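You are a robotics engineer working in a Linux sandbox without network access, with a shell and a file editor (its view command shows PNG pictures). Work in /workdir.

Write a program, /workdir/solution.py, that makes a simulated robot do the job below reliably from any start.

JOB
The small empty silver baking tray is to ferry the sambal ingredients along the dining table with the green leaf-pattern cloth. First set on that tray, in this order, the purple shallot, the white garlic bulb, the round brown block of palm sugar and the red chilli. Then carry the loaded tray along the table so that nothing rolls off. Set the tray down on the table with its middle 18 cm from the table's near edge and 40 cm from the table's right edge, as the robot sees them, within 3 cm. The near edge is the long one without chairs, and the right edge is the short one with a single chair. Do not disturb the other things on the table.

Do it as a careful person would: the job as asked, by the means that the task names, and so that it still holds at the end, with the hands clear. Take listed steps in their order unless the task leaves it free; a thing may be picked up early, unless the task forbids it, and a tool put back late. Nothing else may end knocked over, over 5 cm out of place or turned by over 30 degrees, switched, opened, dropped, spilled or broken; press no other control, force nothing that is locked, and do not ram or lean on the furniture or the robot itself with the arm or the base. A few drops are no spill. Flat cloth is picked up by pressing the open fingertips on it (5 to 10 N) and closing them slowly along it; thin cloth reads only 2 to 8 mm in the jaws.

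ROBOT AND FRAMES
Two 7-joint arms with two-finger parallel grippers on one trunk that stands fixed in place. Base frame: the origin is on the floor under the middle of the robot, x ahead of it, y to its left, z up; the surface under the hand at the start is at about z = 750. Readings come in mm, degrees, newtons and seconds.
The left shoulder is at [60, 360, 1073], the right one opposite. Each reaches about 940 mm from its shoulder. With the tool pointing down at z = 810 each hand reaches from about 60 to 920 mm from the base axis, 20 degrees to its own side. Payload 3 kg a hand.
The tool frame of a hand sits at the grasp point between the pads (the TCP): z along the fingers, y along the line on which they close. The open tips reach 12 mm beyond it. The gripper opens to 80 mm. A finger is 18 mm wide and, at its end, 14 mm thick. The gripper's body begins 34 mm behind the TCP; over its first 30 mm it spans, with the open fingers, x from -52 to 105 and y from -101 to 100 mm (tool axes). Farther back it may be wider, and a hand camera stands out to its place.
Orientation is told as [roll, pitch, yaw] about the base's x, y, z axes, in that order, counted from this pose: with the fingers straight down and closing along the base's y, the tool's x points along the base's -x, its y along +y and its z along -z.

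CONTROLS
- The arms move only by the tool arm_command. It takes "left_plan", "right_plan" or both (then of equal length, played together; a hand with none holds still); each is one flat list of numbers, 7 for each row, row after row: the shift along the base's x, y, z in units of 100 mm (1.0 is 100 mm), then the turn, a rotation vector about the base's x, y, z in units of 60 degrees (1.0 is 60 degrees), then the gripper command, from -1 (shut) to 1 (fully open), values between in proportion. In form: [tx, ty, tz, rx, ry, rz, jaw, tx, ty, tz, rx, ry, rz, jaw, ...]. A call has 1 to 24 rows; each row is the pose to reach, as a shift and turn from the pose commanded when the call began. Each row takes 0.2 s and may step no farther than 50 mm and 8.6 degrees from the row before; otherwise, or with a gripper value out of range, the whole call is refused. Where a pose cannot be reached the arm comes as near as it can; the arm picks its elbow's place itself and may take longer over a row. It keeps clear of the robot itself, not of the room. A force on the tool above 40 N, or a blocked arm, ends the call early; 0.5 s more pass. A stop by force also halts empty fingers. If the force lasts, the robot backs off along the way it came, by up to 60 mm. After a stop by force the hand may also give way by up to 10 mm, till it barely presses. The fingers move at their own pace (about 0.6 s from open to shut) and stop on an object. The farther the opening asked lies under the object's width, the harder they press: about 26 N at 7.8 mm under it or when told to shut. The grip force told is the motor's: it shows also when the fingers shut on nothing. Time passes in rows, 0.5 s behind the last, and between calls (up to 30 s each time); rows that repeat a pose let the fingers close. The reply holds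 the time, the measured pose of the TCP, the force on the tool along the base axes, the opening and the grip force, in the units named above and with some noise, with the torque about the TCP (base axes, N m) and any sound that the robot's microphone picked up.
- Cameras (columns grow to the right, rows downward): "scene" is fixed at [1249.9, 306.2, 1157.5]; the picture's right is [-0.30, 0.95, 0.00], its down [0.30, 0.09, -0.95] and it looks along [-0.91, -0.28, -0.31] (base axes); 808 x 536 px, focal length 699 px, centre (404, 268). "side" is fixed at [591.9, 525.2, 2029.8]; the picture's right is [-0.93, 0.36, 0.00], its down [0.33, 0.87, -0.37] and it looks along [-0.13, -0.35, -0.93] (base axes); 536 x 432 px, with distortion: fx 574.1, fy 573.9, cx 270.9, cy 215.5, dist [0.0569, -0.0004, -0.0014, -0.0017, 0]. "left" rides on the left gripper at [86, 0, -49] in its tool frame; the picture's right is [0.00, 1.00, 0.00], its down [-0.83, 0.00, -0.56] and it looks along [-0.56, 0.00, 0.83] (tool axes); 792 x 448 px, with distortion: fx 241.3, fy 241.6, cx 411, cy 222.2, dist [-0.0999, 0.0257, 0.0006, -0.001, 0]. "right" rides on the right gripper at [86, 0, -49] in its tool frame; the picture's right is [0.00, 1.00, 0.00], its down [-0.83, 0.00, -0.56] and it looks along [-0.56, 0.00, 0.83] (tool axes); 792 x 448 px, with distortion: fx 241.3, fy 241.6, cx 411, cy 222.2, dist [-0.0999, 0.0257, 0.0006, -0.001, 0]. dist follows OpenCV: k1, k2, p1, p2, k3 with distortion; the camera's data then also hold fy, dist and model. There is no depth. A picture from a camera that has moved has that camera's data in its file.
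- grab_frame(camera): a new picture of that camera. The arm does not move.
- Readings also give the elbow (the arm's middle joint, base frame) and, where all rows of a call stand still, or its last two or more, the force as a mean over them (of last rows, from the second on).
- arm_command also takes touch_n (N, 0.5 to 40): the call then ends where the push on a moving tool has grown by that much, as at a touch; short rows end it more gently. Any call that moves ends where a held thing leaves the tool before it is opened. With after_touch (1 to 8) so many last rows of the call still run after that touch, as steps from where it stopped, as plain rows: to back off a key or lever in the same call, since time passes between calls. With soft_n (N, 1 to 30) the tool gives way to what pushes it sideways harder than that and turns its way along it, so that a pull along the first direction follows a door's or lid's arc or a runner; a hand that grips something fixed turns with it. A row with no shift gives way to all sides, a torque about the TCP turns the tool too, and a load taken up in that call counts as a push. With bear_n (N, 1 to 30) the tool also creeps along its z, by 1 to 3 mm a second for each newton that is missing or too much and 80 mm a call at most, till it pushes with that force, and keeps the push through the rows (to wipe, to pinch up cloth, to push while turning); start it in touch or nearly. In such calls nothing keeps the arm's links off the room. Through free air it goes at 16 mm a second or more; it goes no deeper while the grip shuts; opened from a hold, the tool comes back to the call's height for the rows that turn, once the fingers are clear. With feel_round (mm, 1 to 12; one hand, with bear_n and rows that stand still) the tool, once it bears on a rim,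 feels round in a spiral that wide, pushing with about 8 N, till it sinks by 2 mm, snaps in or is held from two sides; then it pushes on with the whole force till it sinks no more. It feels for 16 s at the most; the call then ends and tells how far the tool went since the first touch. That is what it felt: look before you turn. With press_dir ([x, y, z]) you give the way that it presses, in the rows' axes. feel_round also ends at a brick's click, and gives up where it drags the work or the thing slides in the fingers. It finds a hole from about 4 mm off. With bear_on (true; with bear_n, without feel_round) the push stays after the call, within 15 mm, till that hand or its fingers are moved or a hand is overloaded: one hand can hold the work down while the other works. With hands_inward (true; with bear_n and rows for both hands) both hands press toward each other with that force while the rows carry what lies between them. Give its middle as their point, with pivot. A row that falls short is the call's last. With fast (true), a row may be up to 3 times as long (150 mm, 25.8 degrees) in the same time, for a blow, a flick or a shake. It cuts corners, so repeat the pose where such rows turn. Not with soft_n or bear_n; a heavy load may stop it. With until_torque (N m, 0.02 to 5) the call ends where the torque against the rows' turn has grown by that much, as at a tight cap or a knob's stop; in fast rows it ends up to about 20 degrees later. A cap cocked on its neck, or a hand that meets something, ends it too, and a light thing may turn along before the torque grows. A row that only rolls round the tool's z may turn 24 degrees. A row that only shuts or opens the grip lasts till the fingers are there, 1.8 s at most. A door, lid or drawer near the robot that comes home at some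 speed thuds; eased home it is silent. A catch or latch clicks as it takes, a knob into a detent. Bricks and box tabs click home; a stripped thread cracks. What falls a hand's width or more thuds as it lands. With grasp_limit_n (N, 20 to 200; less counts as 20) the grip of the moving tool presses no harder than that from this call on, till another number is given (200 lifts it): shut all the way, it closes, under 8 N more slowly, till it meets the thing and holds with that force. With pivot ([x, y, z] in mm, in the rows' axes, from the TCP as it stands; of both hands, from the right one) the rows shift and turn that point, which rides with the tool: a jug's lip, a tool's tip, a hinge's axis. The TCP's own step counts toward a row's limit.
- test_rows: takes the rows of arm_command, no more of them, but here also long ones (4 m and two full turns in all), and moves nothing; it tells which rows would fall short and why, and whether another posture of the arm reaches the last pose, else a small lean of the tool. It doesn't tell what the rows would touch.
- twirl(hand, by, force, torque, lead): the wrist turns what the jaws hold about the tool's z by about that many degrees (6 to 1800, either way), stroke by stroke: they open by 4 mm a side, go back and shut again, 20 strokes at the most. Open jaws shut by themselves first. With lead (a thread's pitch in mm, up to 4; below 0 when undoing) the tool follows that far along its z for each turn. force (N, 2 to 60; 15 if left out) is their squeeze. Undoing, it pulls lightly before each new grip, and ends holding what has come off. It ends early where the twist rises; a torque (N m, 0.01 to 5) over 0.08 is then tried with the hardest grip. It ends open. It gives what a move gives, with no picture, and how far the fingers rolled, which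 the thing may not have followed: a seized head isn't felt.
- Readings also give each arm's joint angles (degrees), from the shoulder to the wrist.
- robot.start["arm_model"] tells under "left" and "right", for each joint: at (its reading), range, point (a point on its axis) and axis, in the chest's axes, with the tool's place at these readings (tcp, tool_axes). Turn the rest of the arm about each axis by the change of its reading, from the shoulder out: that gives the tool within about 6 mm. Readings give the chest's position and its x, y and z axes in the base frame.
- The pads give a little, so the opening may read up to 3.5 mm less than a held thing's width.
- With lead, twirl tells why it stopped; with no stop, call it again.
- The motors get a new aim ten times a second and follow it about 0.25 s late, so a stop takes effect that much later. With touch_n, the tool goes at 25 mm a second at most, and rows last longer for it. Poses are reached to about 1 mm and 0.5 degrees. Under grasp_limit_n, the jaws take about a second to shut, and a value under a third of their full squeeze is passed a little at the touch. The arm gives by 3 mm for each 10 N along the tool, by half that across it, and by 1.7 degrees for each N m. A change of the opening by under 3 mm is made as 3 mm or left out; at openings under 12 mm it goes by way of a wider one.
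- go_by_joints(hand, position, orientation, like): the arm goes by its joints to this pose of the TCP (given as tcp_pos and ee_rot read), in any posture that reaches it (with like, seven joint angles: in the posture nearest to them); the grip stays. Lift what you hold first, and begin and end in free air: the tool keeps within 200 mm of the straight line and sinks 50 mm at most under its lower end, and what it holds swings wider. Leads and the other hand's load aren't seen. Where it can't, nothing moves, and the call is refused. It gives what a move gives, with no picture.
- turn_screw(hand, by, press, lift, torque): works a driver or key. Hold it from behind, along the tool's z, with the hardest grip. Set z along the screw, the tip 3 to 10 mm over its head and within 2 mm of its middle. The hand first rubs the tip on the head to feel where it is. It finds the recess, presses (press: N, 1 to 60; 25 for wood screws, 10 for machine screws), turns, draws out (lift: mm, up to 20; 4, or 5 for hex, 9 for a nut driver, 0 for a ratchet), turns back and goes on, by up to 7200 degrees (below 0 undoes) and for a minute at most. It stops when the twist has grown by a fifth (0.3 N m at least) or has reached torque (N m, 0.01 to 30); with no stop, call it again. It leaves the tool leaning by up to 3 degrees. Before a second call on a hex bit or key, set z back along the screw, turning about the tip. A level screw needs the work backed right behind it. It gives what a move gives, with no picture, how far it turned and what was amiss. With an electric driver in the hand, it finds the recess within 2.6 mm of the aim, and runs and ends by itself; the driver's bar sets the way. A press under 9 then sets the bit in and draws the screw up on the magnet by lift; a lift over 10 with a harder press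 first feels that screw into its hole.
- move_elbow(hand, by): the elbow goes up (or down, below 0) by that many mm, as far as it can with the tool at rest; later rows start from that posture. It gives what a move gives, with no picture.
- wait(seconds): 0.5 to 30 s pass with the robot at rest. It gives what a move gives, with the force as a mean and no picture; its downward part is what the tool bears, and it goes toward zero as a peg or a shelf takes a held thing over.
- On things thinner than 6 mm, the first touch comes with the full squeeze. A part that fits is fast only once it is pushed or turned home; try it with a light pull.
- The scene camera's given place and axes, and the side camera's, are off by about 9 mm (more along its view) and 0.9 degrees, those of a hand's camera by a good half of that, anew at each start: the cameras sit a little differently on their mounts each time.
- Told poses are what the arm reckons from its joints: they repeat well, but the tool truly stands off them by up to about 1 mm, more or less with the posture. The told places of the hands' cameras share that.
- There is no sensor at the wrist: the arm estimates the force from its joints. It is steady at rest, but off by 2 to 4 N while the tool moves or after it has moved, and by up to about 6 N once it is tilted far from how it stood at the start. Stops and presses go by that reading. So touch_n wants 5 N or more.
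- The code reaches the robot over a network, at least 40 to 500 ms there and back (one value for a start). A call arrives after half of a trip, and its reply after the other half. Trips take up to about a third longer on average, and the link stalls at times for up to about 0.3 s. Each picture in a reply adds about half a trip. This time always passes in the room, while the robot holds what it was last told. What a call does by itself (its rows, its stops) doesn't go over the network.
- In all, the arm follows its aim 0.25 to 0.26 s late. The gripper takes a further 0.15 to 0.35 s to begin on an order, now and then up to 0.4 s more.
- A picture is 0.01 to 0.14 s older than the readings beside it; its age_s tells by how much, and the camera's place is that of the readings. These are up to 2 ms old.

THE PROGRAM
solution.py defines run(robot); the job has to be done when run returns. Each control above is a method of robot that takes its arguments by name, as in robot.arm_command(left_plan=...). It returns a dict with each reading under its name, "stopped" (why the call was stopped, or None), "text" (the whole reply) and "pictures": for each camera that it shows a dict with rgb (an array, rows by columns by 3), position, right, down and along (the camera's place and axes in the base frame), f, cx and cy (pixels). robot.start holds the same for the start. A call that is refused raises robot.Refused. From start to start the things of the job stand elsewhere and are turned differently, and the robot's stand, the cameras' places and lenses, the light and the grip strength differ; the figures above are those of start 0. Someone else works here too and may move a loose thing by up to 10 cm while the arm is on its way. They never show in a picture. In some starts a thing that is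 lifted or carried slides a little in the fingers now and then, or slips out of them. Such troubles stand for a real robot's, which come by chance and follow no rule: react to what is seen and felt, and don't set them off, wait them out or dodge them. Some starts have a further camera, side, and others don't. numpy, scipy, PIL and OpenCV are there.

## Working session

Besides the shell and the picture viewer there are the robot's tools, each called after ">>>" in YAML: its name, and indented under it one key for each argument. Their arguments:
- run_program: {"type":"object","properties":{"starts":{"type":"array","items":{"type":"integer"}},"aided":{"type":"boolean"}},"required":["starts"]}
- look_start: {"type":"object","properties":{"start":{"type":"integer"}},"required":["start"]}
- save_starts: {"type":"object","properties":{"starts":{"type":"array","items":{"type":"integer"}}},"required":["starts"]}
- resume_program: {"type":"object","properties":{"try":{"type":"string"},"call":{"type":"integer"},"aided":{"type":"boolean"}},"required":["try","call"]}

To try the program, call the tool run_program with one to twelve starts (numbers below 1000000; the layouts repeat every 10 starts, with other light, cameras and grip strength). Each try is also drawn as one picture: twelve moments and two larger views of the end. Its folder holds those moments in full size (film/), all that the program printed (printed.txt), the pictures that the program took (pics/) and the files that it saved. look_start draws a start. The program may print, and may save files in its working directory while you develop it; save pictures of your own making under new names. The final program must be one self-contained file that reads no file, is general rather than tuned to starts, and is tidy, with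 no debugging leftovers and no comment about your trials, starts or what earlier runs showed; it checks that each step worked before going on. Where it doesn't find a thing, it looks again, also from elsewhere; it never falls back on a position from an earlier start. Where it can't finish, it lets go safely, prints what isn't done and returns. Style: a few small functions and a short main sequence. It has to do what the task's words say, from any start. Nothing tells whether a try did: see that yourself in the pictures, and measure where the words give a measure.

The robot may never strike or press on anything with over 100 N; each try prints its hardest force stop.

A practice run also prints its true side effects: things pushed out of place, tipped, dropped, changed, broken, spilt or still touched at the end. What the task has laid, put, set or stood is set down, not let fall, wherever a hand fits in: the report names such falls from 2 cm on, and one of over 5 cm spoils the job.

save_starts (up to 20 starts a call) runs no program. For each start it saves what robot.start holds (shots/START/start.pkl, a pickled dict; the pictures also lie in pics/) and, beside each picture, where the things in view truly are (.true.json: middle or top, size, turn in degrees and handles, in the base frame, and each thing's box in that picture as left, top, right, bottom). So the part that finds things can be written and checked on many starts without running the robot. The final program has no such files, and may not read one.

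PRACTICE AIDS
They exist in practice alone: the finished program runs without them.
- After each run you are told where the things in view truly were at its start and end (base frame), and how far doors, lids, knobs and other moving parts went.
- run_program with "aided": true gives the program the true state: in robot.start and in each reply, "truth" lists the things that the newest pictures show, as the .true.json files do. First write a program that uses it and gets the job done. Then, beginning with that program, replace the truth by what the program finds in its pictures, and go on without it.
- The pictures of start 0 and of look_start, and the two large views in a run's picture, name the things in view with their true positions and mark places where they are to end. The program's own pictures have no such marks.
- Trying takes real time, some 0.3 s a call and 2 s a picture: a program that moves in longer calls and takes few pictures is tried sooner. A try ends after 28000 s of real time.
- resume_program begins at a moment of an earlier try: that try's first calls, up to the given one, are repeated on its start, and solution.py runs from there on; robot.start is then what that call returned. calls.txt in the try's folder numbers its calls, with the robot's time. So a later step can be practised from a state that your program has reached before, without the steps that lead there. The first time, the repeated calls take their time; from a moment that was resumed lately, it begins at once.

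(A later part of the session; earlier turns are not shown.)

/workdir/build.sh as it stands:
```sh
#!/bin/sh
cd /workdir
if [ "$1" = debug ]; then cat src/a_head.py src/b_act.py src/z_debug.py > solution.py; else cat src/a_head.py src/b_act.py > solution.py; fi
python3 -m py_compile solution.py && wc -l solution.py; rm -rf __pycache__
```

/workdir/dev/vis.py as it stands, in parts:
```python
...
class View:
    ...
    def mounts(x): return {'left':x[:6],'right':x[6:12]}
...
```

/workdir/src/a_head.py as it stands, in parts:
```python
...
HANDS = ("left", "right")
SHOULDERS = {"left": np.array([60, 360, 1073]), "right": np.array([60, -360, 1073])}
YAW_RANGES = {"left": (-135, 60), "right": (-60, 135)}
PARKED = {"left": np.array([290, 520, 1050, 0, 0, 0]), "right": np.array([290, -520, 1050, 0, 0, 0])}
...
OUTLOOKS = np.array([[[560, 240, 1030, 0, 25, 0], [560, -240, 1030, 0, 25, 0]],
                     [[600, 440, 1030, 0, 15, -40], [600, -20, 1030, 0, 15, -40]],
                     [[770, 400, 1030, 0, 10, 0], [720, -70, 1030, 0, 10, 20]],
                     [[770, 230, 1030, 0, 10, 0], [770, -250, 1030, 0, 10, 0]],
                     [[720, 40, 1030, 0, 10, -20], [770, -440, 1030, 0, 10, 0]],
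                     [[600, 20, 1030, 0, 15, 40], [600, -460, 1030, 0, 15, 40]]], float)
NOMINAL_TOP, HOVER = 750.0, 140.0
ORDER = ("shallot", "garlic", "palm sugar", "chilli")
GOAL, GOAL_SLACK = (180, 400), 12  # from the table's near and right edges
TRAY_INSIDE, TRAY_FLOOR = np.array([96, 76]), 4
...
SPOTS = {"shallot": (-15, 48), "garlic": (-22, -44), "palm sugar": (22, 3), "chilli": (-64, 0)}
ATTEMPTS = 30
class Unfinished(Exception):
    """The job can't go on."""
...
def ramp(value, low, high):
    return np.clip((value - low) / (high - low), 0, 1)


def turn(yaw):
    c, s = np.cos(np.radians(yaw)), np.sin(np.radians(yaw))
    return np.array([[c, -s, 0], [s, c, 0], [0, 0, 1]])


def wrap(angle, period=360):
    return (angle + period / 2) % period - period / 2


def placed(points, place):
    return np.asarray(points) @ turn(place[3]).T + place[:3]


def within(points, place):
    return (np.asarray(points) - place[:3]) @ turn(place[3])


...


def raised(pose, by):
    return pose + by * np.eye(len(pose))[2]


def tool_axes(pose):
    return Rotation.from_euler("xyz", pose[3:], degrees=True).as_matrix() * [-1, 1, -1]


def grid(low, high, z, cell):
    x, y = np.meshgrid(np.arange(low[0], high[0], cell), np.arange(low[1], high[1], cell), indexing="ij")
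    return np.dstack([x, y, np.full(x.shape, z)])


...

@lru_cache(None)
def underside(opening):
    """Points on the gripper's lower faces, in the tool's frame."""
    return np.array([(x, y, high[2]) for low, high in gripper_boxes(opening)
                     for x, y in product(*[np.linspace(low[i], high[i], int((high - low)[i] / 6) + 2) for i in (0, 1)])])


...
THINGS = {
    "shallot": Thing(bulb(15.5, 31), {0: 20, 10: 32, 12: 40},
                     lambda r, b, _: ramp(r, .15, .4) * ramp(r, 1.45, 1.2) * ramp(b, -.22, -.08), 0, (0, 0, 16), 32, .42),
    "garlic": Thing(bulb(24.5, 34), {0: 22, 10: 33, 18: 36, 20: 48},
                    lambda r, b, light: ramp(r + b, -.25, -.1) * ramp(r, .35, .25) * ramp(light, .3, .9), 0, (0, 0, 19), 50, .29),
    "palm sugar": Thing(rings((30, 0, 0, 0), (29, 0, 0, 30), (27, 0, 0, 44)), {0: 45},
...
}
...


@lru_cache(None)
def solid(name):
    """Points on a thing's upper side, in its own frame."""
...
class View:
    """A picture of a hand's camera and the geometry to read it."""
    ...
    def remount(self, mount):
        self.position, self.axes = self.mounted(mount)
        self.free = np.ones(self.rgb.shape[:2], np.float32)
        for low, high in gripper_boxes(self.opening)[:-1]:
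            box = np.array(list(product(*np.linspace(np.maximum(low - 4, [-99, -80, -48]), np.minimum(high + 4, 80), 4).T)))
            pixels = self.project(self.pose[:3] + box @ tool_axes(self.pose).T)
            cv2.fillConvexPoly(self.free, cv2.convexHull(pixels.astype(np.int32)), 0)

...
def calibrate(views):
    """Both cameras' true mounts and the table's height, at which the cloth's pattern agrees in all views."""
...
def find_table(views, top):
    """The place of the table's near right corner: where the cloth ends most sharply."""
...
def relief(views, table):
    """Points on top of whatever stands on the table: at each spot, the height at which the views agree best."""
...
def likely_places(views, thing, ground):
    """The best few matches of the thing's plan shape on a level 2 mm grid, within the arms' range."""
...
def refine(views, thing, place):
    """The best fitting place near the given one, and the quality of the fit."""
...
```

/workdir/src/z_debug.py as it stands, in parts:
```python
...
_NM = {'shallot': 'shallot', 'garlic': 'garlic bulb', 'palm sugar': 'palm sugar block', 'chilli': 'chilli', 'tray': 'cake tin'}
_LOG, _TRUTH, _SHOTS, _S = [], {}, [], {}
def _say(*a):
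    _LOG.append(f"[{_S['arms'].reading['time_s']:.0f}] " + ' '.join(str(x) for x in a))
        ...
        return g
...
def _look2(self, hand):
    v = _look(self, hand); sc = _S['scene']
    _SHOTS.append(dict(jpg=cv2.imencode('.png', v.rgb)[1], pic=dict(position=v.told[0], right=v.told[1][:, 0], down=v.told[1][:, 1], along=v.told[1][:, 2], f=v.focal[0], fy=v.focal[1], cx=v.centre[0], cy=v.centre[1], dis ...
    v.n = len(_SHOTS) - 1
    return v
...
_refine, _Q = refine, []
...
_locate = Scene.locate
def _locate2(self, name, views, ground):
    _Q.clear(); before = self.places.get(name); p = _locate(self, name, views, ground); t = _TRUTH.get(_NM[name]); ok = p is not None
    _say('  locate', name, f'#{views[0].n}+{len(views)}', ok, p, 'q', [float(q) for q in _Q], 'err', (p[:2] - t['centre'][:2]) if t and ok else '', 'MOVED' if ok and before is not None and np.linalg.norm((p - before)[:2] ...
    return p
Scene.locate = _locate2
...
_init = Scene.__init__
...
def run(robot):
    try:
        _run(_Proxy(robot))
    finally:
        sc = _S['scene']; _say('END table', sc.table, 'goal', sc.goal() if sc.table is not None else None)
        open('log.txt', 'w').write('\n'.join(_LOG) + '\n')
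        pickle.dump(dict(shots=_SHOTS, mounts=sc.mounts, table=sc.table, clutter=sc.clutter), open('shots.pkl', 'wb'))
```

```bash
cd /workdir && cp src/a_head.py dev/a_head_v1.py && cp src/b_act.py dev/b_act_v1.py && python3 - <<'EOF'
s = open('src/a_head.py').read()
old = s[s.index('# On the silver tray the garlic'):s.index('@lru_cache(None)\ndef solid')]
new = '''# On the silver tray the garlic stands out only by being brighter and warmer.
ON_TRAY = {"garlic": THINGS["garlic"]._replace(colour=lambda r, b, light: (
    ramp(r + b, -.3, -.15) * ramp(r, .42, .3) * np.log(np.clip(light, .2, 1.5) / .2) * 2 * ramp(r - b, -.1, .6)))}


'''
s = s.replace(old, new)
s = s.replace('''def raised(pose, by):''', '''def agree(place, other, slack):
    """Whether two places differ by less than so many mm and degrees, half turns aside."""
    return np.linalg.norm((place - other)[:2]) < slack and abs(wrap(place[3] - other[3], 180)) < slack


def raised(pose, by):''')
open('src/a_head.py', 'w').write(s)
EOF
cat > src/b_act.py <<'EOF'


# ---------------------------------------------------------------- moving

def steps(start, end, step):
    """How many rows it takes from one pose to another."""
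    return int(np.ceil(max(np.linalg.norm((end - start)[:3]) / step, np.linalg.norm((end - start)[3:]) / 7.3, 1)))


def line(start, end, count):
    return list(np.linspace(start, end, count + 1)[1:])


class Arms:
    """The robot's two hands, with their newest readings."""

    def __init__(self, robot):
        self.robot, self.reading = robot, robot.start
        self.jaws = dict.fromkeys(HANDS, 80)

    def pose(self, hand):
        return np.r_[self.reading[hand + "_tcp_pos"], self.reading[hand + "_ee_rot"]]

    def opening(self, hand):
        return self.reading[hand + "_opening"]

    def holding(self, hand):
        return self.jaws[hand] == 0 and self.opening(hand) > 2

    def rows(self, hand, poses):
        start = self.pose(hand)
        turns = Rotation.from_matrix([tool_axes(pose) @ tool_axes(start).T for pose in poses]).as_rotvec(degrees=True)
        rows = np.c_[(poses - start)[:, :3] / 100, turns / 60, np.full(len(poses), self.jaws[hand] / 40 - 1)]
        return {hand + "_plan": rows.ravel().tolist()}

    def reaches(self, hand, poses):
        return f"{hand} hand would fall short" not in self.robot.test_rows(**self.rows(hand, poses))

    def follow(self, paths, **options):
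        """Play each hand's poses as rows. False if the move was stopped."""
        for first in range(0, max(map(len, paths.values())), 24):
            plans = {}
            for hand, poses in paths.items():
                plans.update(self.rows(hand, poses[first:first + 24]))
            self.reading = self.robot.arm_command(**plans, **options)
            if self.reading["stopped"]:
                return False
        return True

    def move(self, targets, step=44, **options):
        count = max(steps(self.pose(hand), pose, step) for hand, pose in targets.items())
        return self.follow({hand: line(self.pose(hand), pose, count) for hand, pose in targets.items()}, **options)

    def grip(self, hand, opening, **options):
        self.jaws[hand] = min(opening, 80)
        self.reading = self.robot.arm_command(**{hand + "_plan": [0, 0, 0, 0, 0, 0, self.jaws[hand] / 40 - 1] * 2}, **options)

    def rise(self, hand, level):
        pose = self.pose(hand)
        if pose[2] < level - 2:
            self.move({hand: raised(pose, level - pose[2])}, step=25)

    def lower(self, hand, level, beyond, step):
        """Go straight down to a touch, at most so far beyond the level; an early one has to show twice. Gives the height left."""
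        start = self.pose(hand)
        for force in (5, 8):
            self.move({hand: raised(start, level - beyond - start[2])}, step, touch_n=force)
            if self.pose(hand)[2] < level + 4:
                break
        return self.pose(hand)[2] - level


# ---------------------------------------------------------------- the scene

class Heights:
    """How high things stand, on a 2 mm grid. The heights fall off around them, so that nearness counts too."""

    def __init__(self, top, points):
        self.map = np.full((500, 1000), top, np.float32)
        np.maximum.at(self.map, self.cells(points), points[:, 2])
        for i, fall in enumerate([0] + 16 * [7]):
            near = cv2.getStructuringElement(cv2.MORPH_CROSS if i % 2 else cv2.MORPH_RECT, (3, 3))
            self.map = np.maximum(self.map, cv2.dilate(self.map, near) - fall)

    def cells(self, points):
        return tuple(np.clip(np.round((points[:, :2] - (200, -1000)) / 2).astype(int), 0, np.array(self.map.shape) - 1).T)

    def overlap(self, pose, shape):
        """How far a tool of this shape would have to rise from the pose to be clear."""
        points = pose[:3] + shape @ tool_axes(pose).T
        return (self.map[self.cells(points)] - points[:, 2]).max()


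class Scene:
    """What is known of the table and the things on it."""

    def __init__(self, arms):
        self.arms, self.mounts = arms, dict.fromkeys(HANDS, np.zeros(6))
        self.table, self.clutter, self.places = None, None, {}
        self.set_down = set()  # the things that a hand has set down since it last took them
        self.in_doubt = True  # whether the table has to be looked over before anything is taken

    def look(self, hand):
        picture = self.arms.robot.grab_frame(camera=hand)["pictures"][hand]
        return View(picture, hand, self.arms.pose(hand), self.arms.opening(hand), self.mounts[hand], self.table)

    def survey(self, shift):
        """Look the whole table over with both cameras, from outlooks shifted by so much. Gives the things that don't show."""
        arms, views, missing = self.arms, [], []
        for hand in HANDS:
            arms.rise(hand, 960)
        for poses in OUTLOOKS + np.r_[shift, 0, 0, 0]:
            if not arms.move(dict(zip(HANDS, poses))):
                raise Unfinished("something is in the arms' way")
            views += [self.look(hand) for hand in HANDS]
        if self.table is None:
            self.mounts, top = calibrate(views)
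            for view in views:
                view.remount(self.mounts[view.hand])
            self.table = find_table(views, top)
            for view in views:
                view.table = self.table
        ground = placed(grid((-20, 0), (560, 1400), 0, 2), self.table)
        for name in ("tray", *ORDER):
            place = self.locate(name, views, ground)
            if place is None:
                missing.append(name)
            else:
                self.note(name, place)
        self.clutter = relief(views, self.table)
        for name, place in self.places.items():
            hull = cv2.convexHull(placed(THINGS[name].outline, place)[:, :2].astype(np.float32))
            self.clutter = self.clutter[[cv2.pointPolygonTest(hull, (x, y), True) < -25 for x, y, _ in self.clutter]]
        return missing

    def search(self):
        """Survey the table, again from elsewhere until everything is found."""
        for shift in ((0, 0, 0), (-50, 30, 50), (0, -30, -40)):
            missing = self.survey(shift)
            self.in_doubt = bool(missing)
            if not missing:
                return
        raise Unfinished(f"the {missing[0]} can't be found")

    def locate(self, name, views, ground):
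        """A thing's place: near its last one, or else anywhere on the ground or the tray. None if it doesn't show."""
        thing, last = THINGS[name], self.places.get(name)

        def fit(place):
            on_tray = name != "tray" and self.in_tray(place)
            return refine(views, ON_TRAY.get(name, thing) if on_tray else thing,
                          np.r_[place[:2], self.table[2] + TRAY_FLOOR * on_tray, place[3]])

        fits = [] if last is None else [fit(last)]
        if not fits or fits[0][1] < thing.sure + 0.15:
            starts = likely_places(views, thing, ground)
            if name in ON_TRAY and "tray" in self.places:
                floor = placed(grid(18 - TRAY_INSIDE, TRAY_INSIDE - 18, TRAY_FLOOR, 2), self.places["tray"])
                starts += likely_places(views, ON_TRAY[name], floor)
            fits += map(fit, starts)
        place, quality = max(fits, key=lambda found: found[1], default=(None, 0))
        if name == "tray" and fits and last is not None:
            place[3] = last[3] + wrap(place[3] - last[3], 180)
        return place if quality >= thing.sure else None

    def confirm(self, hand, name):
        """Whether a thing still stands where it was. If it doesn't seem to, it is looked for from higher up."""
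        before, reach = self.places[name], 260 if name == "tray" else 180
        ground = grid(before[:2] - reach, before[:2] + reach, self.table[2], 2)
        for lift in (0, 90, 60):
            self.arms.rise(hand, self.arms.pose(hand)[2] + lift)
            place = self.locate(name, [self.look(hand)], ground)
            close = self.arms.pose(hand)[2] < self.table[2] + HOVER - 20
            if place is not None and (not close or agree(place, before, 9)):
                if not close or name != "tray":  # from close by too little of the tray shows to measure it
                    self.note(name, place)
                return close or agree(place, before, 5)
        self.in_doubt = True
        return False

    def note(self, name, place):
        """Take a thing's new place; what lies on it has come along."""
        for other in self.load(name):
            before, rider = self.places[name], self.places[other]
            self.places[other] = np.r_[placed(within(rider[:3], before), place), rider[3] + place[3] - before[3]]
        self.places[name] = place

    def in_tray(self, place):
        return "tray" in self.places and (abs(within(place[:3], self.places["tray"])[:2]) < TRAY_INSIDE).all()

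    def load(self, name):
        """The things that lie on this one."""
        return [other for other, place in self.places.items() if name == "tray" != other and self.in_tray(place)]

    def heights(self, *without):
        things = [placed(solid(name), place) for name, place in self.places.items() if name not in without]
        return Heights(self.table[2], np.vstack([self.clutter, *things]))

    def goal(self):
        return placed((*GOAL, 0), self.table)

    def astray(self, names):
        """Those of the things that haven't been set down where they belong."""
        def home(name):
            place = self.places[name]
            return np.linalg.norm(place[:2] - self.goal()[:2]) < GOAL_SLACK if name == "tray" else self.in_tray(place)

        return [name for name in names if name not in self.set_down or not home(name)]


# ---------------------------------------------------------------- planning

# A way to hold a thing: the hand, the grasp point in the thing's frame and the tool's attitude counted from it.
Grip = namedtuple("Grip", "hand point roll pitch yaw")
# A way to move it: the grip, its place as turned for that grip, and the rule that gives the places to set it down at.
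Plan = namedtuple("Plan", "cost grip start end targets")


def grips(name):
    x, _, z = THINGS[name].hold
    for hand, pitch in product(HANDS, (0, -8, -16, -24, 12)):
        height = z + 0.1 * abs(pitch)
        if name == "tray":  # by an end wall, rolled a little against the sag
            yield from (Grip(hand, (x * end, 0, height), 1.5 * end * way, pitch, 90 * way) for end, way in product((-1, 1), repeat=2))
        else:
            yield from (Grip(hand, (x, 0, height), 0, pitch, yaw) for yaw in ((0, 180) if THINGS[name].period else (0,)))


def tool_pose(grip, place):
    return np.r_[placed(grip.point, place), grip.roll, grip.pitch, wrap(place[3] + grip.yaw)]


def laden(name, grip):
    """The underside of the gripper together with that of the thing in it."""
    pose = tool_pose(grip, np.zeros(4))
    return np.vstack([underside(THINGS[name].width + 12), (solid(name)[::3] * [1, 1, 0] - pose[:3]) @ tool_axes(pose)])


def strain(hand, pose, now):
    """The cost of a pose: an outstretched arm, a lean and a long way there. Infinite out of reach."""
    along = tool_axes(pose)[:, 2]
    arm = SHOULDERS[hand] - pose[:3] + 209 * along
    stretch = np.hypot(arm @ along, np.linalg.norm(np.cross(arm, along)) - 88)
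    if stretch > 712 or not YAW_RANGES[hand][0] <= pose[5] <= YAW_RANGES[hand][1]:
        return np.inf
    way = 0.004 * np.linalg.norm((pose - now)[:2]) + 0.02 * np.linalg.norm((pose - now)[3:])
    return 0.3 * max(stretch - 690, 0) + 0.3 * abs(pose[4]) + 0.01 * abs(pose[5]) + way


def cheapest(arms, grip, choices, shape, heights):
    """The cost and place of the best of the choices, which come as (extra cost, place), the cheap ones first."""
    best, now = (np.inf, None), arms.pose(grip.hand)
    for extra, place in choices:
        if extra >= best[0]:
            break
        pose = tool_pose(grip, place)
        cost = extra + strain(grip.hand, pose, now)
        if cost < best[0]:
            best = min(best, (cost + max(heights.overlap(pose, shape), 0), place), key=lambda choice: choice[0])
    return best


def turned(name, place):
    """A round thing's place under every yaw, another's as it is."""
    return [place] if THINGS[name].period else [np.r_[place[:3], yaw] for yaw in range(-135, 136, 15)]


def destinations(scene, name):
    """The tray goes to the goal as it is turned; the others go to their spots on it, or as near to them as they can."""
    tray = scene.places["tray"]
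    if name == "tray":
        return [(0, np.r_[scene.goal(), tray[3]])]
    tray = np.r_[tray[:3], wrap(tray[3] + 90, 180) - 90]
    spots = np.mgrid[-130:131:10, -130:131:10].reshape(2, -1).T + SPOTS[name]
    choices = [(0.8 * np.linalg.norm(spot - SPOTS[name]) + 0.1 * abs(wrap(yaw - 90, 180)) * bool(THINGS[name].period),
                np.r_[placed((*spot, TRAY_FLOOR), tray), tray[3] + yaw])
               for spot in spots if (abs(spot) < TRAY_INSIDE - 12).all() for yaw in range(0, 360, 15)]
    return sorted(choices, key=lambda choice: choice[0])


def halfway(scene, name):
    """Places on the table that both hands reach, to hand a thing over."""
    near, _, top, _ = scene.table
    return [(0, np.array([near + x, y, top, scene.places[name][3] + yaw])) for x, y in product((110, 150), range(-150, 151, 50))
            for yaw in ([0] if name == "tray" else range(0, 360, 30))]


def plans(scene, name):
    """The ways to move a thing to its destination or, at a higher cost, halfway there; the best first."""
    arms, here, there = scene.arms, scene.heights(name), scene.heights(name, *scene.load(name))
    starts, fingers = [(0, place) for place in turned(name, scene.places[name])], underside(min(THINGS[name].width + 20, 80))
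    picks, ways, onward = {grip: cheapest(arms, grip, starts, fingers, here) for grip in grips(name)}, [], 0
    for targets in (destinations, halfway):
        choices = targets(scene, name)
        puts = {grip: cheapest(arms, grip, choices, laden(name, grip), there) for grip in picks}
        ways += [Plan(picks[grip][0] + cost + onward, grip, picks[grip][1], end, targets) for grip, (cost, end) in puts.items()]
        onward = 15 + min(cost for cost, _ in puts.values())
    return sorted((way for way in ways if way.cost < np.inf), key=lambda way: way.cost)


# ---------------------------------------------------------------- handling

def travel(arms, hand, target, heights, shape, clearance, step=40):
    """Go to the target, or as far over it as the clearance asks, rising over what stands in the way. False if it fell short."""
    start = arms.pose(hand)
    poses = np.linspace(start, target, steps(start, target, step / 2) + 1)
    poses[:, 2] += maximum_filter1d([max(heights.overlap(pose, shape) + clearance, 0) for pose in poses], 3)
    corners = [start, *poses[:-1:2], poses[-1]]
    arms.follow({hand: [pose for a, b in zip(corners, corners[1:]) for pose in line(a, b, steps(a, b, step + 4))]})
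    return np.linalg.norm((arms.pose(hand) - target)[:2]) < 5


def park(arms, *hands):
    for hand in hands:
        if np.linalg.norm((arms.pose(hand) - PARKED[hand])[:3]) > 20:
            arms.rise(hand, 960)
            arms.move({hand: PARKED[hand]})


def prepare(scene, name):
    """The best plan that its arm can follow once the other one is out of the way."""
    for plan in plans(scene, name):
        park(scene.arms, *set(HANDS) - {plan.grip.hand})
        poses = [tool_pose(plan.grip, raised(place, height)) for place in (plan.start, plan.end) for height in (HOVER, 0, 60)]
        if scene.arms.reaches(plan.grip.hand, poses):
            return plan
    raise Unfinished(f"the {name} is out of reach")


def take(scene, name, plan):
    """Come down on a thing, looking at it again on the way, and grip it. False if it isn't held."""
    arms, thing, grip, hand, place = scene.arms, THINGS[name], plan.grip, plan.grip.hand, plan.start
    arms.jaws[hand] = min(thing.width + 20, 80)
    for height in (HOVER, max(thing.profile.values()) + 32):
        over = raised(tool_pose(grip, place), height - grip.point[2])
        travel(arms, hand, over, scene.heights(), underside(arms.jaws[hand]), 15)
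        scene.confirm(hand, name)
        seen = scene.places[name]
        seen = np.r_[seen[:3], place[3] + wrap(seen[3] - place[3], 180) * bool(thing.period)]
        if scene.in_doubt or not agree(seen, place, 12):
            return False
        place = seen
    pose = tool_pose(grip, place)
    arms.move({hand: raised(pose, arms.pose(hand)[2] - pose[2])})
    thin = thing.width < 20  # taken with the tips just over what they feel under it
    if arms.lower(hand, pose[2], 10 * thin, 3) > 6:
        return False
    if thin:
        arms.move({hand: raised(arms.pose(hand), 3)})
    arms.grip(hand, 0, grasp_limit_n=200 if name == "tray" else 20)
    return 0.5 * thing.width < arms.opening(hand) < thing.width + 14


def carry(scene, name, grip, place):
    """Take the held thing low over the table to just above a place. False if it doesn't get there."""
    clearance, step = (30, 16) if name == "tray" else (18, 30)
    heights = scene.heights(name, *scene.load(name))
    return travel(scene.arms, grip.hand, tool_pose(grip, place), heights, laden(name, grip), clearance, step)


def bring(scene, name, plan):
    """Lower the held thing onto the best of its targets, or else back where it was. False if it has slipped out."""
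    arms, grip, hand = scene.arms, plan.grip, plan.grip.hand
    onto_tray = name != "tray" and plan.targets is destinations
    for slack in (10, 10, 15, 20, 25):  # an early touch that shows again and again means it has slid in the fingers
        heights = scene.heights(name, *scene.load(name))
        _, place = cheapest(arms, grip, plan.targets(scene, name), laden(name, grip), heights)
        if place is None or scene.in_doubt or not arms.holding(hand):
            break
        if carry(scene, name, grip, place) and arms.holding(hand) and (not onto_tray or scene.confirm(hand, "tray")):
            if arms.lower(hand, tool_pose(grip, place)[2], 8, 2) < slack:
                return arms.holding(hand)
    if arms.holding(hand):
        carry(scene, name, grip, plan.start)
        arms.lower(hand, tool_pose(grip, plan.start)[2], 8, 2)
    return arms.holding(hand)


def let_go(scene, hand):
    """Open the fingers just enough and draw the hand up."""
    arms = scene.arms
    if arms.jaws[hand] == 0:
        arms.grip(hand, arms.opening(hand) + 14)
    arms.rise(hand, scene.table[2] + HOVER + 10)


def transfer(scene, name):
    """One attempt to move a thing to where it belongs, with a look at how it went."""
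    plan = prepare(scene, name)
    grip, hand = plan.grip, plan.grip.hand
    if not take(scene, name, plan):
        let_go(scene, hand)
        return
    scene.set_down.discard(name)
    if bring(scene, name, plan):
        scene.set_down.add(name)
    pose = scene.arms.pose(hand)
    yaw = pose[5] - grip.yaw
    scene.note(name, np.r_[(pose[:3] - turn(yaw) @ grip.point)[:2], scene.places[name][2], yaw])
    let_go(scene, hand)
    if name in scene.set_down:
        scene.confirm(hand, name)
    else:
        scene.in_doubt = True


def finish(scene, names):
    """Bring the things to where they belong, in order, until a fresh look over the table shows them all there."""
    for _ in range(ATTEMPTS):
        if scene.in_doubt or not scene.astray(names):
            scene.search()
        if not scene.astray(names):
            return
        transfer(scene, scene.astray(names)[0])
    raise Unfinished("too many attempts have failed")


def run(robot):
    scene, everything = Scene(Arms(robot)), (*ORDER, "tray")
    try:
        finish(scene, ORDER)
        finish(scene, everything)
    except (Unfinished, robot.Refused) as trouble:
        print(f"Not done, as {trouble}. Not in place: {', '.join(scene.astray(everything))}.")
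    park(scene.arms, *HANDS)
EOF
python3 - <<'EOF'
s = open('/workdir/src/z_debug.py').read()
s = s.replace("_look = Arms.look", "_look = Scene.look").replace("Arms.look = _look2", "Scene.look = _look2")
s = s.replace("held=sc.held, time=self.reading['time_s']", "held=None, time=self.arms.reading['time_s']")
s = s.replace("ok = _locate(self, name, views, ground); t = _TRUTH.get(_NM[name]); p = self.places.get(name)", "p = _locate(self, name, views, ground); t = _TRUTH.get(_NM[name]); ok = p is not None")
s = s.replace("    return ok\n", "    return p\n")
s = s.replace("""_plan = plan
def plan(scene, name):
    t = _time.process_time(); r = _plan(scene, name); _say('PLAN', name, r[0], r[1], r[2].__name__, f'{_time.process_time() - t:.1f}s'); return r""", """_plan = prepare
def prepare(scene, name):
    t = _time.process_time(); r = _plan(scene, name); _say('PLAN', name, round(r.cost, 1), tuple(r.grip), r.start, r.end, r.targets.__name__, f'{_time.process_time() - t:.1f}s'); return r
_take = take
def take(scene, name, plan):
    r = _take(scene, name, plan); _say('TAKE', name, r); return r
_bring = bring
def bring(scene, name, plan):
    r = _bring(scene, name, plan); _say('BRING', name, r); return r
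_lower = Arms.lower
def _lower2(self, *a):
    r = _lower(self, *a); _say('   lower', a[0], round(float(r), 1), 'touch' if self.reading['stopped'] else '', self.reading[a[0] + '_ft_force']); return r
Arms.lower = _lower2""")
s = s.replace("mounts=sc.arms.mounts", "mounts=sc.mounts")
open('/workdir/src/z_debug.py', 'w').write(s)
EOF
./build.sh debug; cat dev/sh.py dev/t3.py
```

```text
816 solution.py
import sys,pickle; sys.path.insert(0,'dev')
import importlib,numpy as np,cv2
from sol import *
import sol
np.set_printoptions(suppress=True,linewidth=200,precision=1)
NM={'shallot':'shallot','garlic':'garlic bulb','palm sugar':'palm sugar block','chilli':'chilli','tray':'cake tin'}
def loadrun(r):
    d=pickle.load(open(f'runs/{r}/shots.pkl','rb'))
    def view(i):
        x=d['shots'][i]; v=View(dict(x['pic'],rgb=cv2.imdecode(x['jpg'],1)),x['hand'],x['pose'],x['opening'],d['mounts'][x['hand']],d['table']); v.x=x; return v
    return d,view
def overlay(v,gain=1.3):
    im=np.clip(v.rgb[...,::-1]*gain,0,255).astype(np.uint8)
    for n,p in v.x['places'].items():
        P=placed(THINGS[n].outline,p)
        if n=='tray':
            h=P[cv2.convexHull(P[:,:2].astype(np.float32),returnPoints=False).ravel()]; h=np.vstack([np.linspace(a,b,8) for a,b in zip(h,np.roll(h,-1,0))])
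            for q,w in zip(v.project(h),(h-v.position)@v.axes[:,2]):
                if w>5 and abs(q).max()<2000: cv2.circle(im,tuple(int(c) for c in q),1,(255,255,0),-1)
        elif ((P-v.position)@v.axes[:,2]).min()>5: cv2.polylines(im,[cv2.convexHull(v.project(P).astype(np.int32))],True,(255,255,0),1)
    return im
if __name__=='__main__':
    ims=[]
    for a in sys.argv[2:]:
        r,ii=a.split(':'); d,view=loadrun(r)
        ims+=[overlay(view(int(i))) for i in ii.split(',')]
    c=int(sys.argv[1]); ims+=[ims[0]*0]*(-len(ims)%c)
    M=np.vstack([np.hstack(ims[i:i+c]) for i in range(0,len(ims),c)])
    if c>2: M=cv2.resize(M,None,fx=2/c,fy=2/c,interpolation=cv2.INTER_AREA)
    cv2.imwrite('dev/m1.png',M)
import sys,pickle,time; sys.path.insert(0,'dev')
from sol import *
import sol
np.set_printoptions(suppress=True,linewidth=200,precision=1)
class FakeArms(Arms):
    def __init__(s,V): s.V=iter(V); s.mounts=dict.fromkeys(HANDS,np.zeros(6)); s.p=dict(PARKED); s.jaws=dict.fromkeys(HANDS,80)
    def pose(s,h): return np.array(s.p[h],float)
    def rise(s,*a): pass
    def move(s,*a,**k): return True
    def reaches(s,*a): return True
    def look(s,h): return next(s.V)
ims=[]
for s in map(int,sys.argv[1:]):
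    d=pickle.load(open(f'runs/004_start{s}/shots.pkl','rb'))
    V=[View(x['pic'],x['cam'],np.r_[x['read'][x['cam']+'_tcp_pos'],x['read'][x['cam']+'_ee_rot']],80,np.zeros(6)) for x in d['shots'] if x['tag']=='survey']
    sc=Scene(FakeArms(V)); t=time.time(); ok=sc.survey((0,0,0)); print(s,ok,sc.table,f'{time.time()-t:.1f}s',len(sc.clutter))
    H=sc.heights(); ims.append(cv2.applyColorMap(np.clip((H.map-sc.table[2])*2,0,255).astype(np.uint8)[50:420,150:900][::-1,::-1],cv2.COLORMAP_TURBO))
    for n in (*ORDER,'tray'):
        t=time.time(); g,st,tg=plan(sc,n); t=time.time()-t
        c0,_=cheapest(sc.arms,g,[(0,st)],underside(min(THINGS[n].width+20,80)),sc.heights(n))
        c,e=cheapest(sc.arms,g,tg(sc,n),laden(n,g),sc.heights(*sc.riding(n)))
        print(f'  {n:10s}',g.hand,tool_pose(g,st),f'{c0:.1f} ->',tool_pose(g,e),f'{c:.1f}',within(e[:3],np.r_[sc.places['tray'][:3],wrap(sc.places['tray'][3]+90,180)-90])[:2],tg.__name__,f'{t:.1f}s')
        if n!='tray': sc.places[n]=e
cv2.imwrite('dev/m1.png',np.vstack([np.hstack(ims[i:i+2]) for i in range(0,len(ims)//2*2,2)]))
```

>>> run_program:
  starts: [22,23,24,25,26,27,28,29]
  aided: true

```text
start 22: the program ran to its end; ended at 217 s after 140 calls; force stops 0; side effects: none; picture: runs/010_start22/film.png
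truly, at the start (base frame, mm): shallot middle [525.0, 3.0, 770.0], turned -77.0 degrees; cake tin top [578.0, 142.0, 754.0], turned -90.0 degrees; garlic bulb middle [589.0, -8.0, 774.0], turned -180.0 degrees; palm sugar block middle [828.0, -133.0, 772.0], turned 153.0 degrees; chilli middle [665.0, -220.0, 758.0], turned 70.0 degrees; cake tin middle [578.0, 142.0, 761.0], turned -90.0 degrees; dining table top [900.0, 73.0, 750.0], turned -90.0 degrees; tiffin lid middle [850.0, -290.0, 833.0], turned -90.0 degrees; tiffin tin middle [850.0, -435.0, 780.0], turned -90.0 degrees; tiffin tin middle [850.0, -290.0, 780.0], turned -90.0 degrees
truly, at the end (base frame, mm): shallot middle [706.0, -214.0, 774.0], turned -33.0 degrees; cake tin top [657.0, -228.0, 754.0], turned -90.0 degrees; garlic bulb middle [612.0, -206.0, 778.0], turned -149.0 degrees; palm sugar block middle [658.0, -249.0, 776.0], turned -174.0 degrees; chilli middle [661.0, -161.0, 762.0], turned 8.0 degrees; cake tin middle [657.0, -228.0, 761.0], turned -90.0 degrees; dining table top [900.0, 73.0, 750.0], turned -90.0 degrees

start 23: the program ran to its end; ended at 236 s after 134 calls; force stops 0; side effects: none; picture: runs/010_start23/film.png
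truly, at the start (base frame, mm): shallot middle [589.0, -102.0, 770.0], turned 59.0 degrees; cake tin top [537.0, 120.0, 754.0], turned -90.0 degrees; garlic bulb middle [467.0, -197.0, 774.0], turned 79.0 degrees; palm sugar block middle [681.0, -106.0, 772.0], turned -106.0 degrees; chilli middle [603.0, -205.0, 758.0], turned 152.0 degrees; cake tin middle [537.0, 120.0, 761.0], turned -90.0 degrees; dining table top [850.0, 72.0, 750.0], turned -90.0 degrees; nasi lemak packet middle [801.0, 79.0, 773.0]; melamine plate middle [800.0, 80.0, 761.0], turned -90.0 degrees; tiffin lid middle [800.0, -290.0, 833.0], turned -90.0 degrees; table spoon middle [780.0, 250.0, 752.0], turned -30.0 degrees; tiffin tin middle [800.0, -290.0, 780.0], turned -90.0 degrees; tiffin tin middle [800.0, -435.0, 780.0], turned -90.0 degrees; sugar bowl middle [900.0, 260.0, 771.0], turned -90.0 degrees; sauce dish middle [910.0, -10.0, 761.0], turned -90.0 degrees; tea spoon middle [745.0, 410.0, 756.0], turned -65.0 degrees
truly, at the end (base frame, mm): shallot middle [656.0, -213.0, 774.0], turned 29.0 degrees; cake tin top [606.0, -228.0, 754.0], turned -90.0 degrees; garlic bulb middle [561.0, -207.0, 778.0], turned 82.0 degrees; palm sugar block middle [608.0, -251.0, 776.0], turned -104.0 degrees; chilli middle [599.0, -167.0, 762.0], turned -171.0 degrees; cake tin middle [606.0, -228.0, 761.0], turned -90.0 degrees; dining table top [850.0, 72.0, 750.0], turned -90.0 degrees

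start 24: the program ran to its end; ended at 277 s after 155 calls; force stops 0; side effects: none; picture: runs/010_start24/film.png
truly, at the start (base frame, mm): shallot middle [521.0, -78.0, 770.0], turned 93.0 degrees; cake tin top [504.0, 293.0, 754.0], turned -90.0 degrees; garlic bulb middle [600.0, -312.0, 774.0], turned 120.0 degrees; palm sugar block middle [520.0, -178.0, 772.0], turned 67.0 degrees; chilli middle [635.0, -88.0, 758.0], turned 50.0 degrees; cake tin middle [504.0, 293.0, 761.0], turned -90.0 degrees; dining table top [850.0, 22.0, 750.0], turned -90.0 degrees; table spoon middle [780.0, 200.0, 752.0], turned -30.0 degrees; tiffin lid middle [800.0, -340.0, 833.0], turned -90.0 degrees; tea spoon middle [745.0, 360.0, 756.0], turned -65.0 degrees; nasi lemak packet middle [801.0, 29.0, 773.0]; melamine plate middle [800.0, 30.0, 761.0], turned -90.0 degrees; tiffin tin middle [800.0, -340.0, 780.0], turned -90.0 degrees; sugar bowl middle [900.0, 210.0, 771.0], turned -90.0 degrees; coffee cup middle [856.0, 390.0, 789.0], turned 180.0 degrees; tiffin tin middle [800.0, -485.0, 780.0], turned -90.0 degrees
truly, at the end (base frame, mm): shallot middle [661.0, -260.0, 774.0], turned 79.0 degrees; cake tin top [610.0, -274.0, 754.0], turned -90.0 degrees; garlic bulb middle [568.0, -251.0, 778.0], turned 119.0 degrees; palm sugar block middle [611.0, -296.0, 776.0], turned 68.0 degrees; chilli middle [618.0, -210.0, 762.0], turned 8.0 degrees; cake tin middle [610.0, -274.0, 761.0], turned -90.0 degrees; dining table top [850.0, 22.0, 750.0], turned -90.0 degrees

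start 25: the program ran to its end; ended at 256 s after 144 calls; force stops 0; side effects: none; picture: runs/010_start25/film.png
truly, at the start (base frame, mm): shallot middle [572.0, 29.0, 770.0], turned -78.0 degrees; cake tin top [489.0, 323.0, 754.0], turned -90.0 degrees; garlic bulb middle [513.0, -338.0, 774.0], turned -138.0 degrees; palm sugar block middle [600.0, 151.0, 772.0], turned -163.0 degrees; chilli middle [654.0, -25.0, 758.0], turned -83.0 degrees; cake tin middle [489.0, 323.0, 761.0], turned -90.0 degrees; dining table top [850.0, 22.0, 750.0], turned -90.0 degrees; tiffin lid middle [800.0, -340.0, 833.0], turned -90.0 degrees; tiffin tin middle [800.0, -340.0, 780.0], turned -90.0 degrees; tiffin tin middle [800.0, -485.0, 780.0], turned -90.0 degrees; table spoon middle [780.0, 200.0, 752.0], turned -30.0 degrees; tea spoon middle [745.0, 360.0, 756.0], turned -65.0 degrees; nasi lemak packet middle [801.0, 29.0, 773.0]; melamine plate middle [800.0, 30.0, 761.0], turned -90.0 degrees
truly, at the end (base frame, mm): shallot middle [658.0, -259.0, 774.0], turned -96.0 degrees; cake tin top [609.0, -276.0, 754.0], turned -89.0 degrees; garlic bulb middle [572.0, -252.0, 778.0], turned -140.0 degrees; palm sugar block middle [617.0, -296.0, 776.0], turned 167.0 degrees; chilli middle [622.0, -208.0, 762.0], turned 8.0 degrees; cake tin middle [609.0, -276.0, 761.0], turned -89.0 degrees; dining table top [850.0, 22.0, 750.0], turned -90.0 degrees

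start 26: the program ran to its end; ended at 223 s after 141 calls; force stops 0; side effects: none; picture: runs/010_start26/film.png
truly, at the start (base frame, mm): shallot middle [629.0, 135.0, 770.0], turned 171.0 degrees; cake tin top [497.0, 178.0, 754.0], turned -90.0 degrees; garlic bulb middle [617.0, 1.0, 774.0], turned 101.0 degrees; palm sugar block middle [611.0, -218.0, 772.0], turned -44.0 degrees; chilli middle [766.0, -129.0, 758.0], turned 150.0 degrees; cake tin middle [497.0, 178.0, 761.0], turned -90.0 degrees; dining table top [850.0, 72.0, 750.0], turned -90.0 degrees; tiffin lid middle [800.0, -290.0, 833.0], turned -90.0 degrees; table spoon middle [780.0, 250.0, 752.0], turned -30.0 degrees; tea spoon middle [745.0, 410.0, 756.0], turned -65.0 degrees; tiffin tin middle [800.0, -290.0, 780.0], turned -90.0 degrees; nasi lemak packet middle [801.0, 79.0, 773.0]; melamine plate middle [800.0, 80.0, 761.0], turned -90.0 degrees; coffee cup middle [856.0, 440.0, 789.0], turned 180.0 degrees; tiffin tin middle [800.0, -435.0, 780.0], turned -90.0 degrees; sugar bowl middle [900.0, 260.0, 771.0], turned -90.0 degrees
truly, at the end (base frame, mm): shallot middle [655.0, -210.0, 774.0], turned 156.0 degrees; cake tin top [607.0, -227.0, 754.0], turned -90.0 degrees; garlic bulb middle [562.0, -204.0, 778.0], turned 87.0 degrees; palm sugar block middle [610.0, -247.0, 776.0], turned -43.0 degrees; chilli middle [599.0, -163.0, 762.0], turned -171.0 degrees; cake tin middle [607.0, -227.0, 761.0], turned -90.0 degrees; dining table top [850.0, 72.0, 750.0], turned -90.0 degrees

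start 27: the program ran to its end; ended at 392 s after 184 calls; force stops 0; side effects: none; picture: runs/010_start27/film.png
truly, at the start (base frame, mm): shallot middle [484.0, 204.0, 770.0], turned -137.0 degrees; cake tin top [512.0, 343.0, 754.0], turned -90.0 degrees; garlic bulb middle [573.0, -202.0, 774.0], turned 95.0 degrees; palm sugar block middle [476.0, 31.0, 772.0], turned -109.0 degrees; chilli middle [730.0, -109.0, 758.0], turned -137.0 degrees; cake tin middle [512.0, 343.0, 761.0], turned -90.0 degrees; dining table top [800.0, 72.0, 750.0], turned -90.0 degrees; table spoon middle [730.0, 250.0, 752.0], turned -30.0 degrees; tea spoon middle [695.0, 410.0, 756.0], turned -65.0 degrees; tiffin lid middle [750.0, -290.0, 833.0], turned -90.0 degrees; nasi lemak packet middle [751.0, 79.0, 773.0]; melamine plate middle [750.0, 80.0, 761.0], turned -90.0 degrees; tea spoon middle [695.0, 520.0, 756.0], turned -65.0 degrees; tiffin tin middle [750.0, -290.0, 780.0], turned -90.0 degrees; coffee cup middle [806.0, 440.0, 789.0], turned 180.0 degrees; sugar bowl middle [850.0, 260.0, 771.0], turned -90.0 degrees
truly, at the end (base frame, mm): shallot middle [606.0, -209.0, 774.0], turned 176.0 degrees; cake tin top [558.0, -228.0, 754.0], turned -90.0 degrees; garlic bulb middle [518.0, -204.0, 778.0], turned 77.0 degrees; palm sugar block middle [560.0, -246.0, 776.0], turned -112.0 degrees; chilli middle [547.0, -144.0, 761.0], turned -176.0 degrees; cake tin middle [558.0, -228.0, 761.0], turned -90.0 degrees; dining table top [800.0, 72.0, 750.0], turned -90.0 degrees

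start 28: the program ran to its end; ended at 227 s after 139 calls; force stops 0; side effects: none; picture: runs/010_start28/film.png
truly, at the start (base frame, mm): shallot middle [440.0, -167.0, 770.0], turned -11.0 degrees; cake tin top [509.0, 172.0, 754.0], turned -90.0 degrees; garlic bulb middle [505.0, -168.0, 774.0], turned 9.0 degrees; palm sugar block middle [623.0, -83.0, 772.0], turned 177.0 degrees; chilli middle [497.0, -303.0, 758.0], turned 91.0 degrees; cake tin middle [509.0, 172.0, 761.0], turned -90.0 degrees; dining table top [800.0, 72.0, 750.0], turned -90.0 degrees; tiffin lid middle [750.0, -290.0, 833.0], turned -90.0 degrees; nasi lemak packet middle [751.0, 79.0, 773.0]; melamine plate middle [750.0, 80.0, 761.0], turned -90.0 degrees; tiffin tin middle [750.0, -290.0, 780.0], turned -90.0 degrees; tiffin tin middle [750.0, -435.0, 780.0], turned -90.0 degrees; table spoon middle [730.0, 250.0, 752.0], turned -30.0 degrees
truly, at the end (base frame, mm): shallot middle [610.0, -211.0, 774.0], turned -25.0 degrees; cake tin top [558.0, -226.0, 754.0], turned -90.0 degrees; garlic bulb middle [516.0, -204.0, 778.0], turned -6.0 degrees; palm sugar block middle [560.0, -248.0, 776.0], turned 178.0 degrees; chilli middle [563.0, -160.0, 762.0], turned 8.0 degrees; cake tin middle [558.0, -226.0, 761.0], turned -90.0 degrees; dining table top [800.0, 72.0, 750.0], turned -90.0 degrees

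start 29: the program ran to its end; ended at 352 s after 246 calls; force stops 0; side effects: none; picture: runs/010_start29/film.png
truly, at the start (base frame, mm): shallot middle [524.0, 160.0, 770.0], turned -67.0 degrees; cake tin top [451.0, 341.0, 754.0], turned -90.0 degrees; garlic bulb middle [533.0, -37.0, 774.0], turned -41.0 degrees; palm sugar block middle [538.0, 56.0, 772.0], turned 125.0 degrees; chilli middle [634.0, -173.0, 758.0], turned -104.0 degrees; cake tin middle [451.0, 341.0, 761.0], turned -90.0 degrees; dining table top [800.0, 123.0, 750.0], turned -90.0 degrees; tiffin lid middle [750.0, -240.0, 833.0], turned -90.0 degrees; tiffin tin middle [750.0, -240.0, 780.0], turned -90.0 degrees; table spoon middle [730.0, 300.0, 752.0], turned -30.0 degrees; nasi lemak packet middle [751.0, 129.0, 773.0]; melamine plate middle [750.0, 130.0, 761.0], turned -90.0 degrees; tiffin tin middle [750.0, -385.0, 780.0], turned -90.0 degrees; tea spoon middle [695.0, 460.0, 756.0], turned -65.0 degrees; sugar bowl middle [850.0, 310.0, 771.0], turned -90.0 degrees
truly, at the end (base frame, mm): shallot middle [607.0, -161.0, 774.0], turned -82.0 degrees; cake tin top [558.0, -176.0, 754.0], turned -90.0 degrees; garlic bulb middle [515.0, -154.0, 778.0], turned -53.0 degrees; palm sugar block middle [560.0, -199.0, 776.0], turned 111.0 degrees; chilli middle [565.0, -110.0, 762.0], turned 8.0 degrees; cake tin middle [558.0, -176.0, 761.0], turned -90.0 degrees; dining table top [800.0, 123.0, 750.0], turned -90.0 degrees
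```

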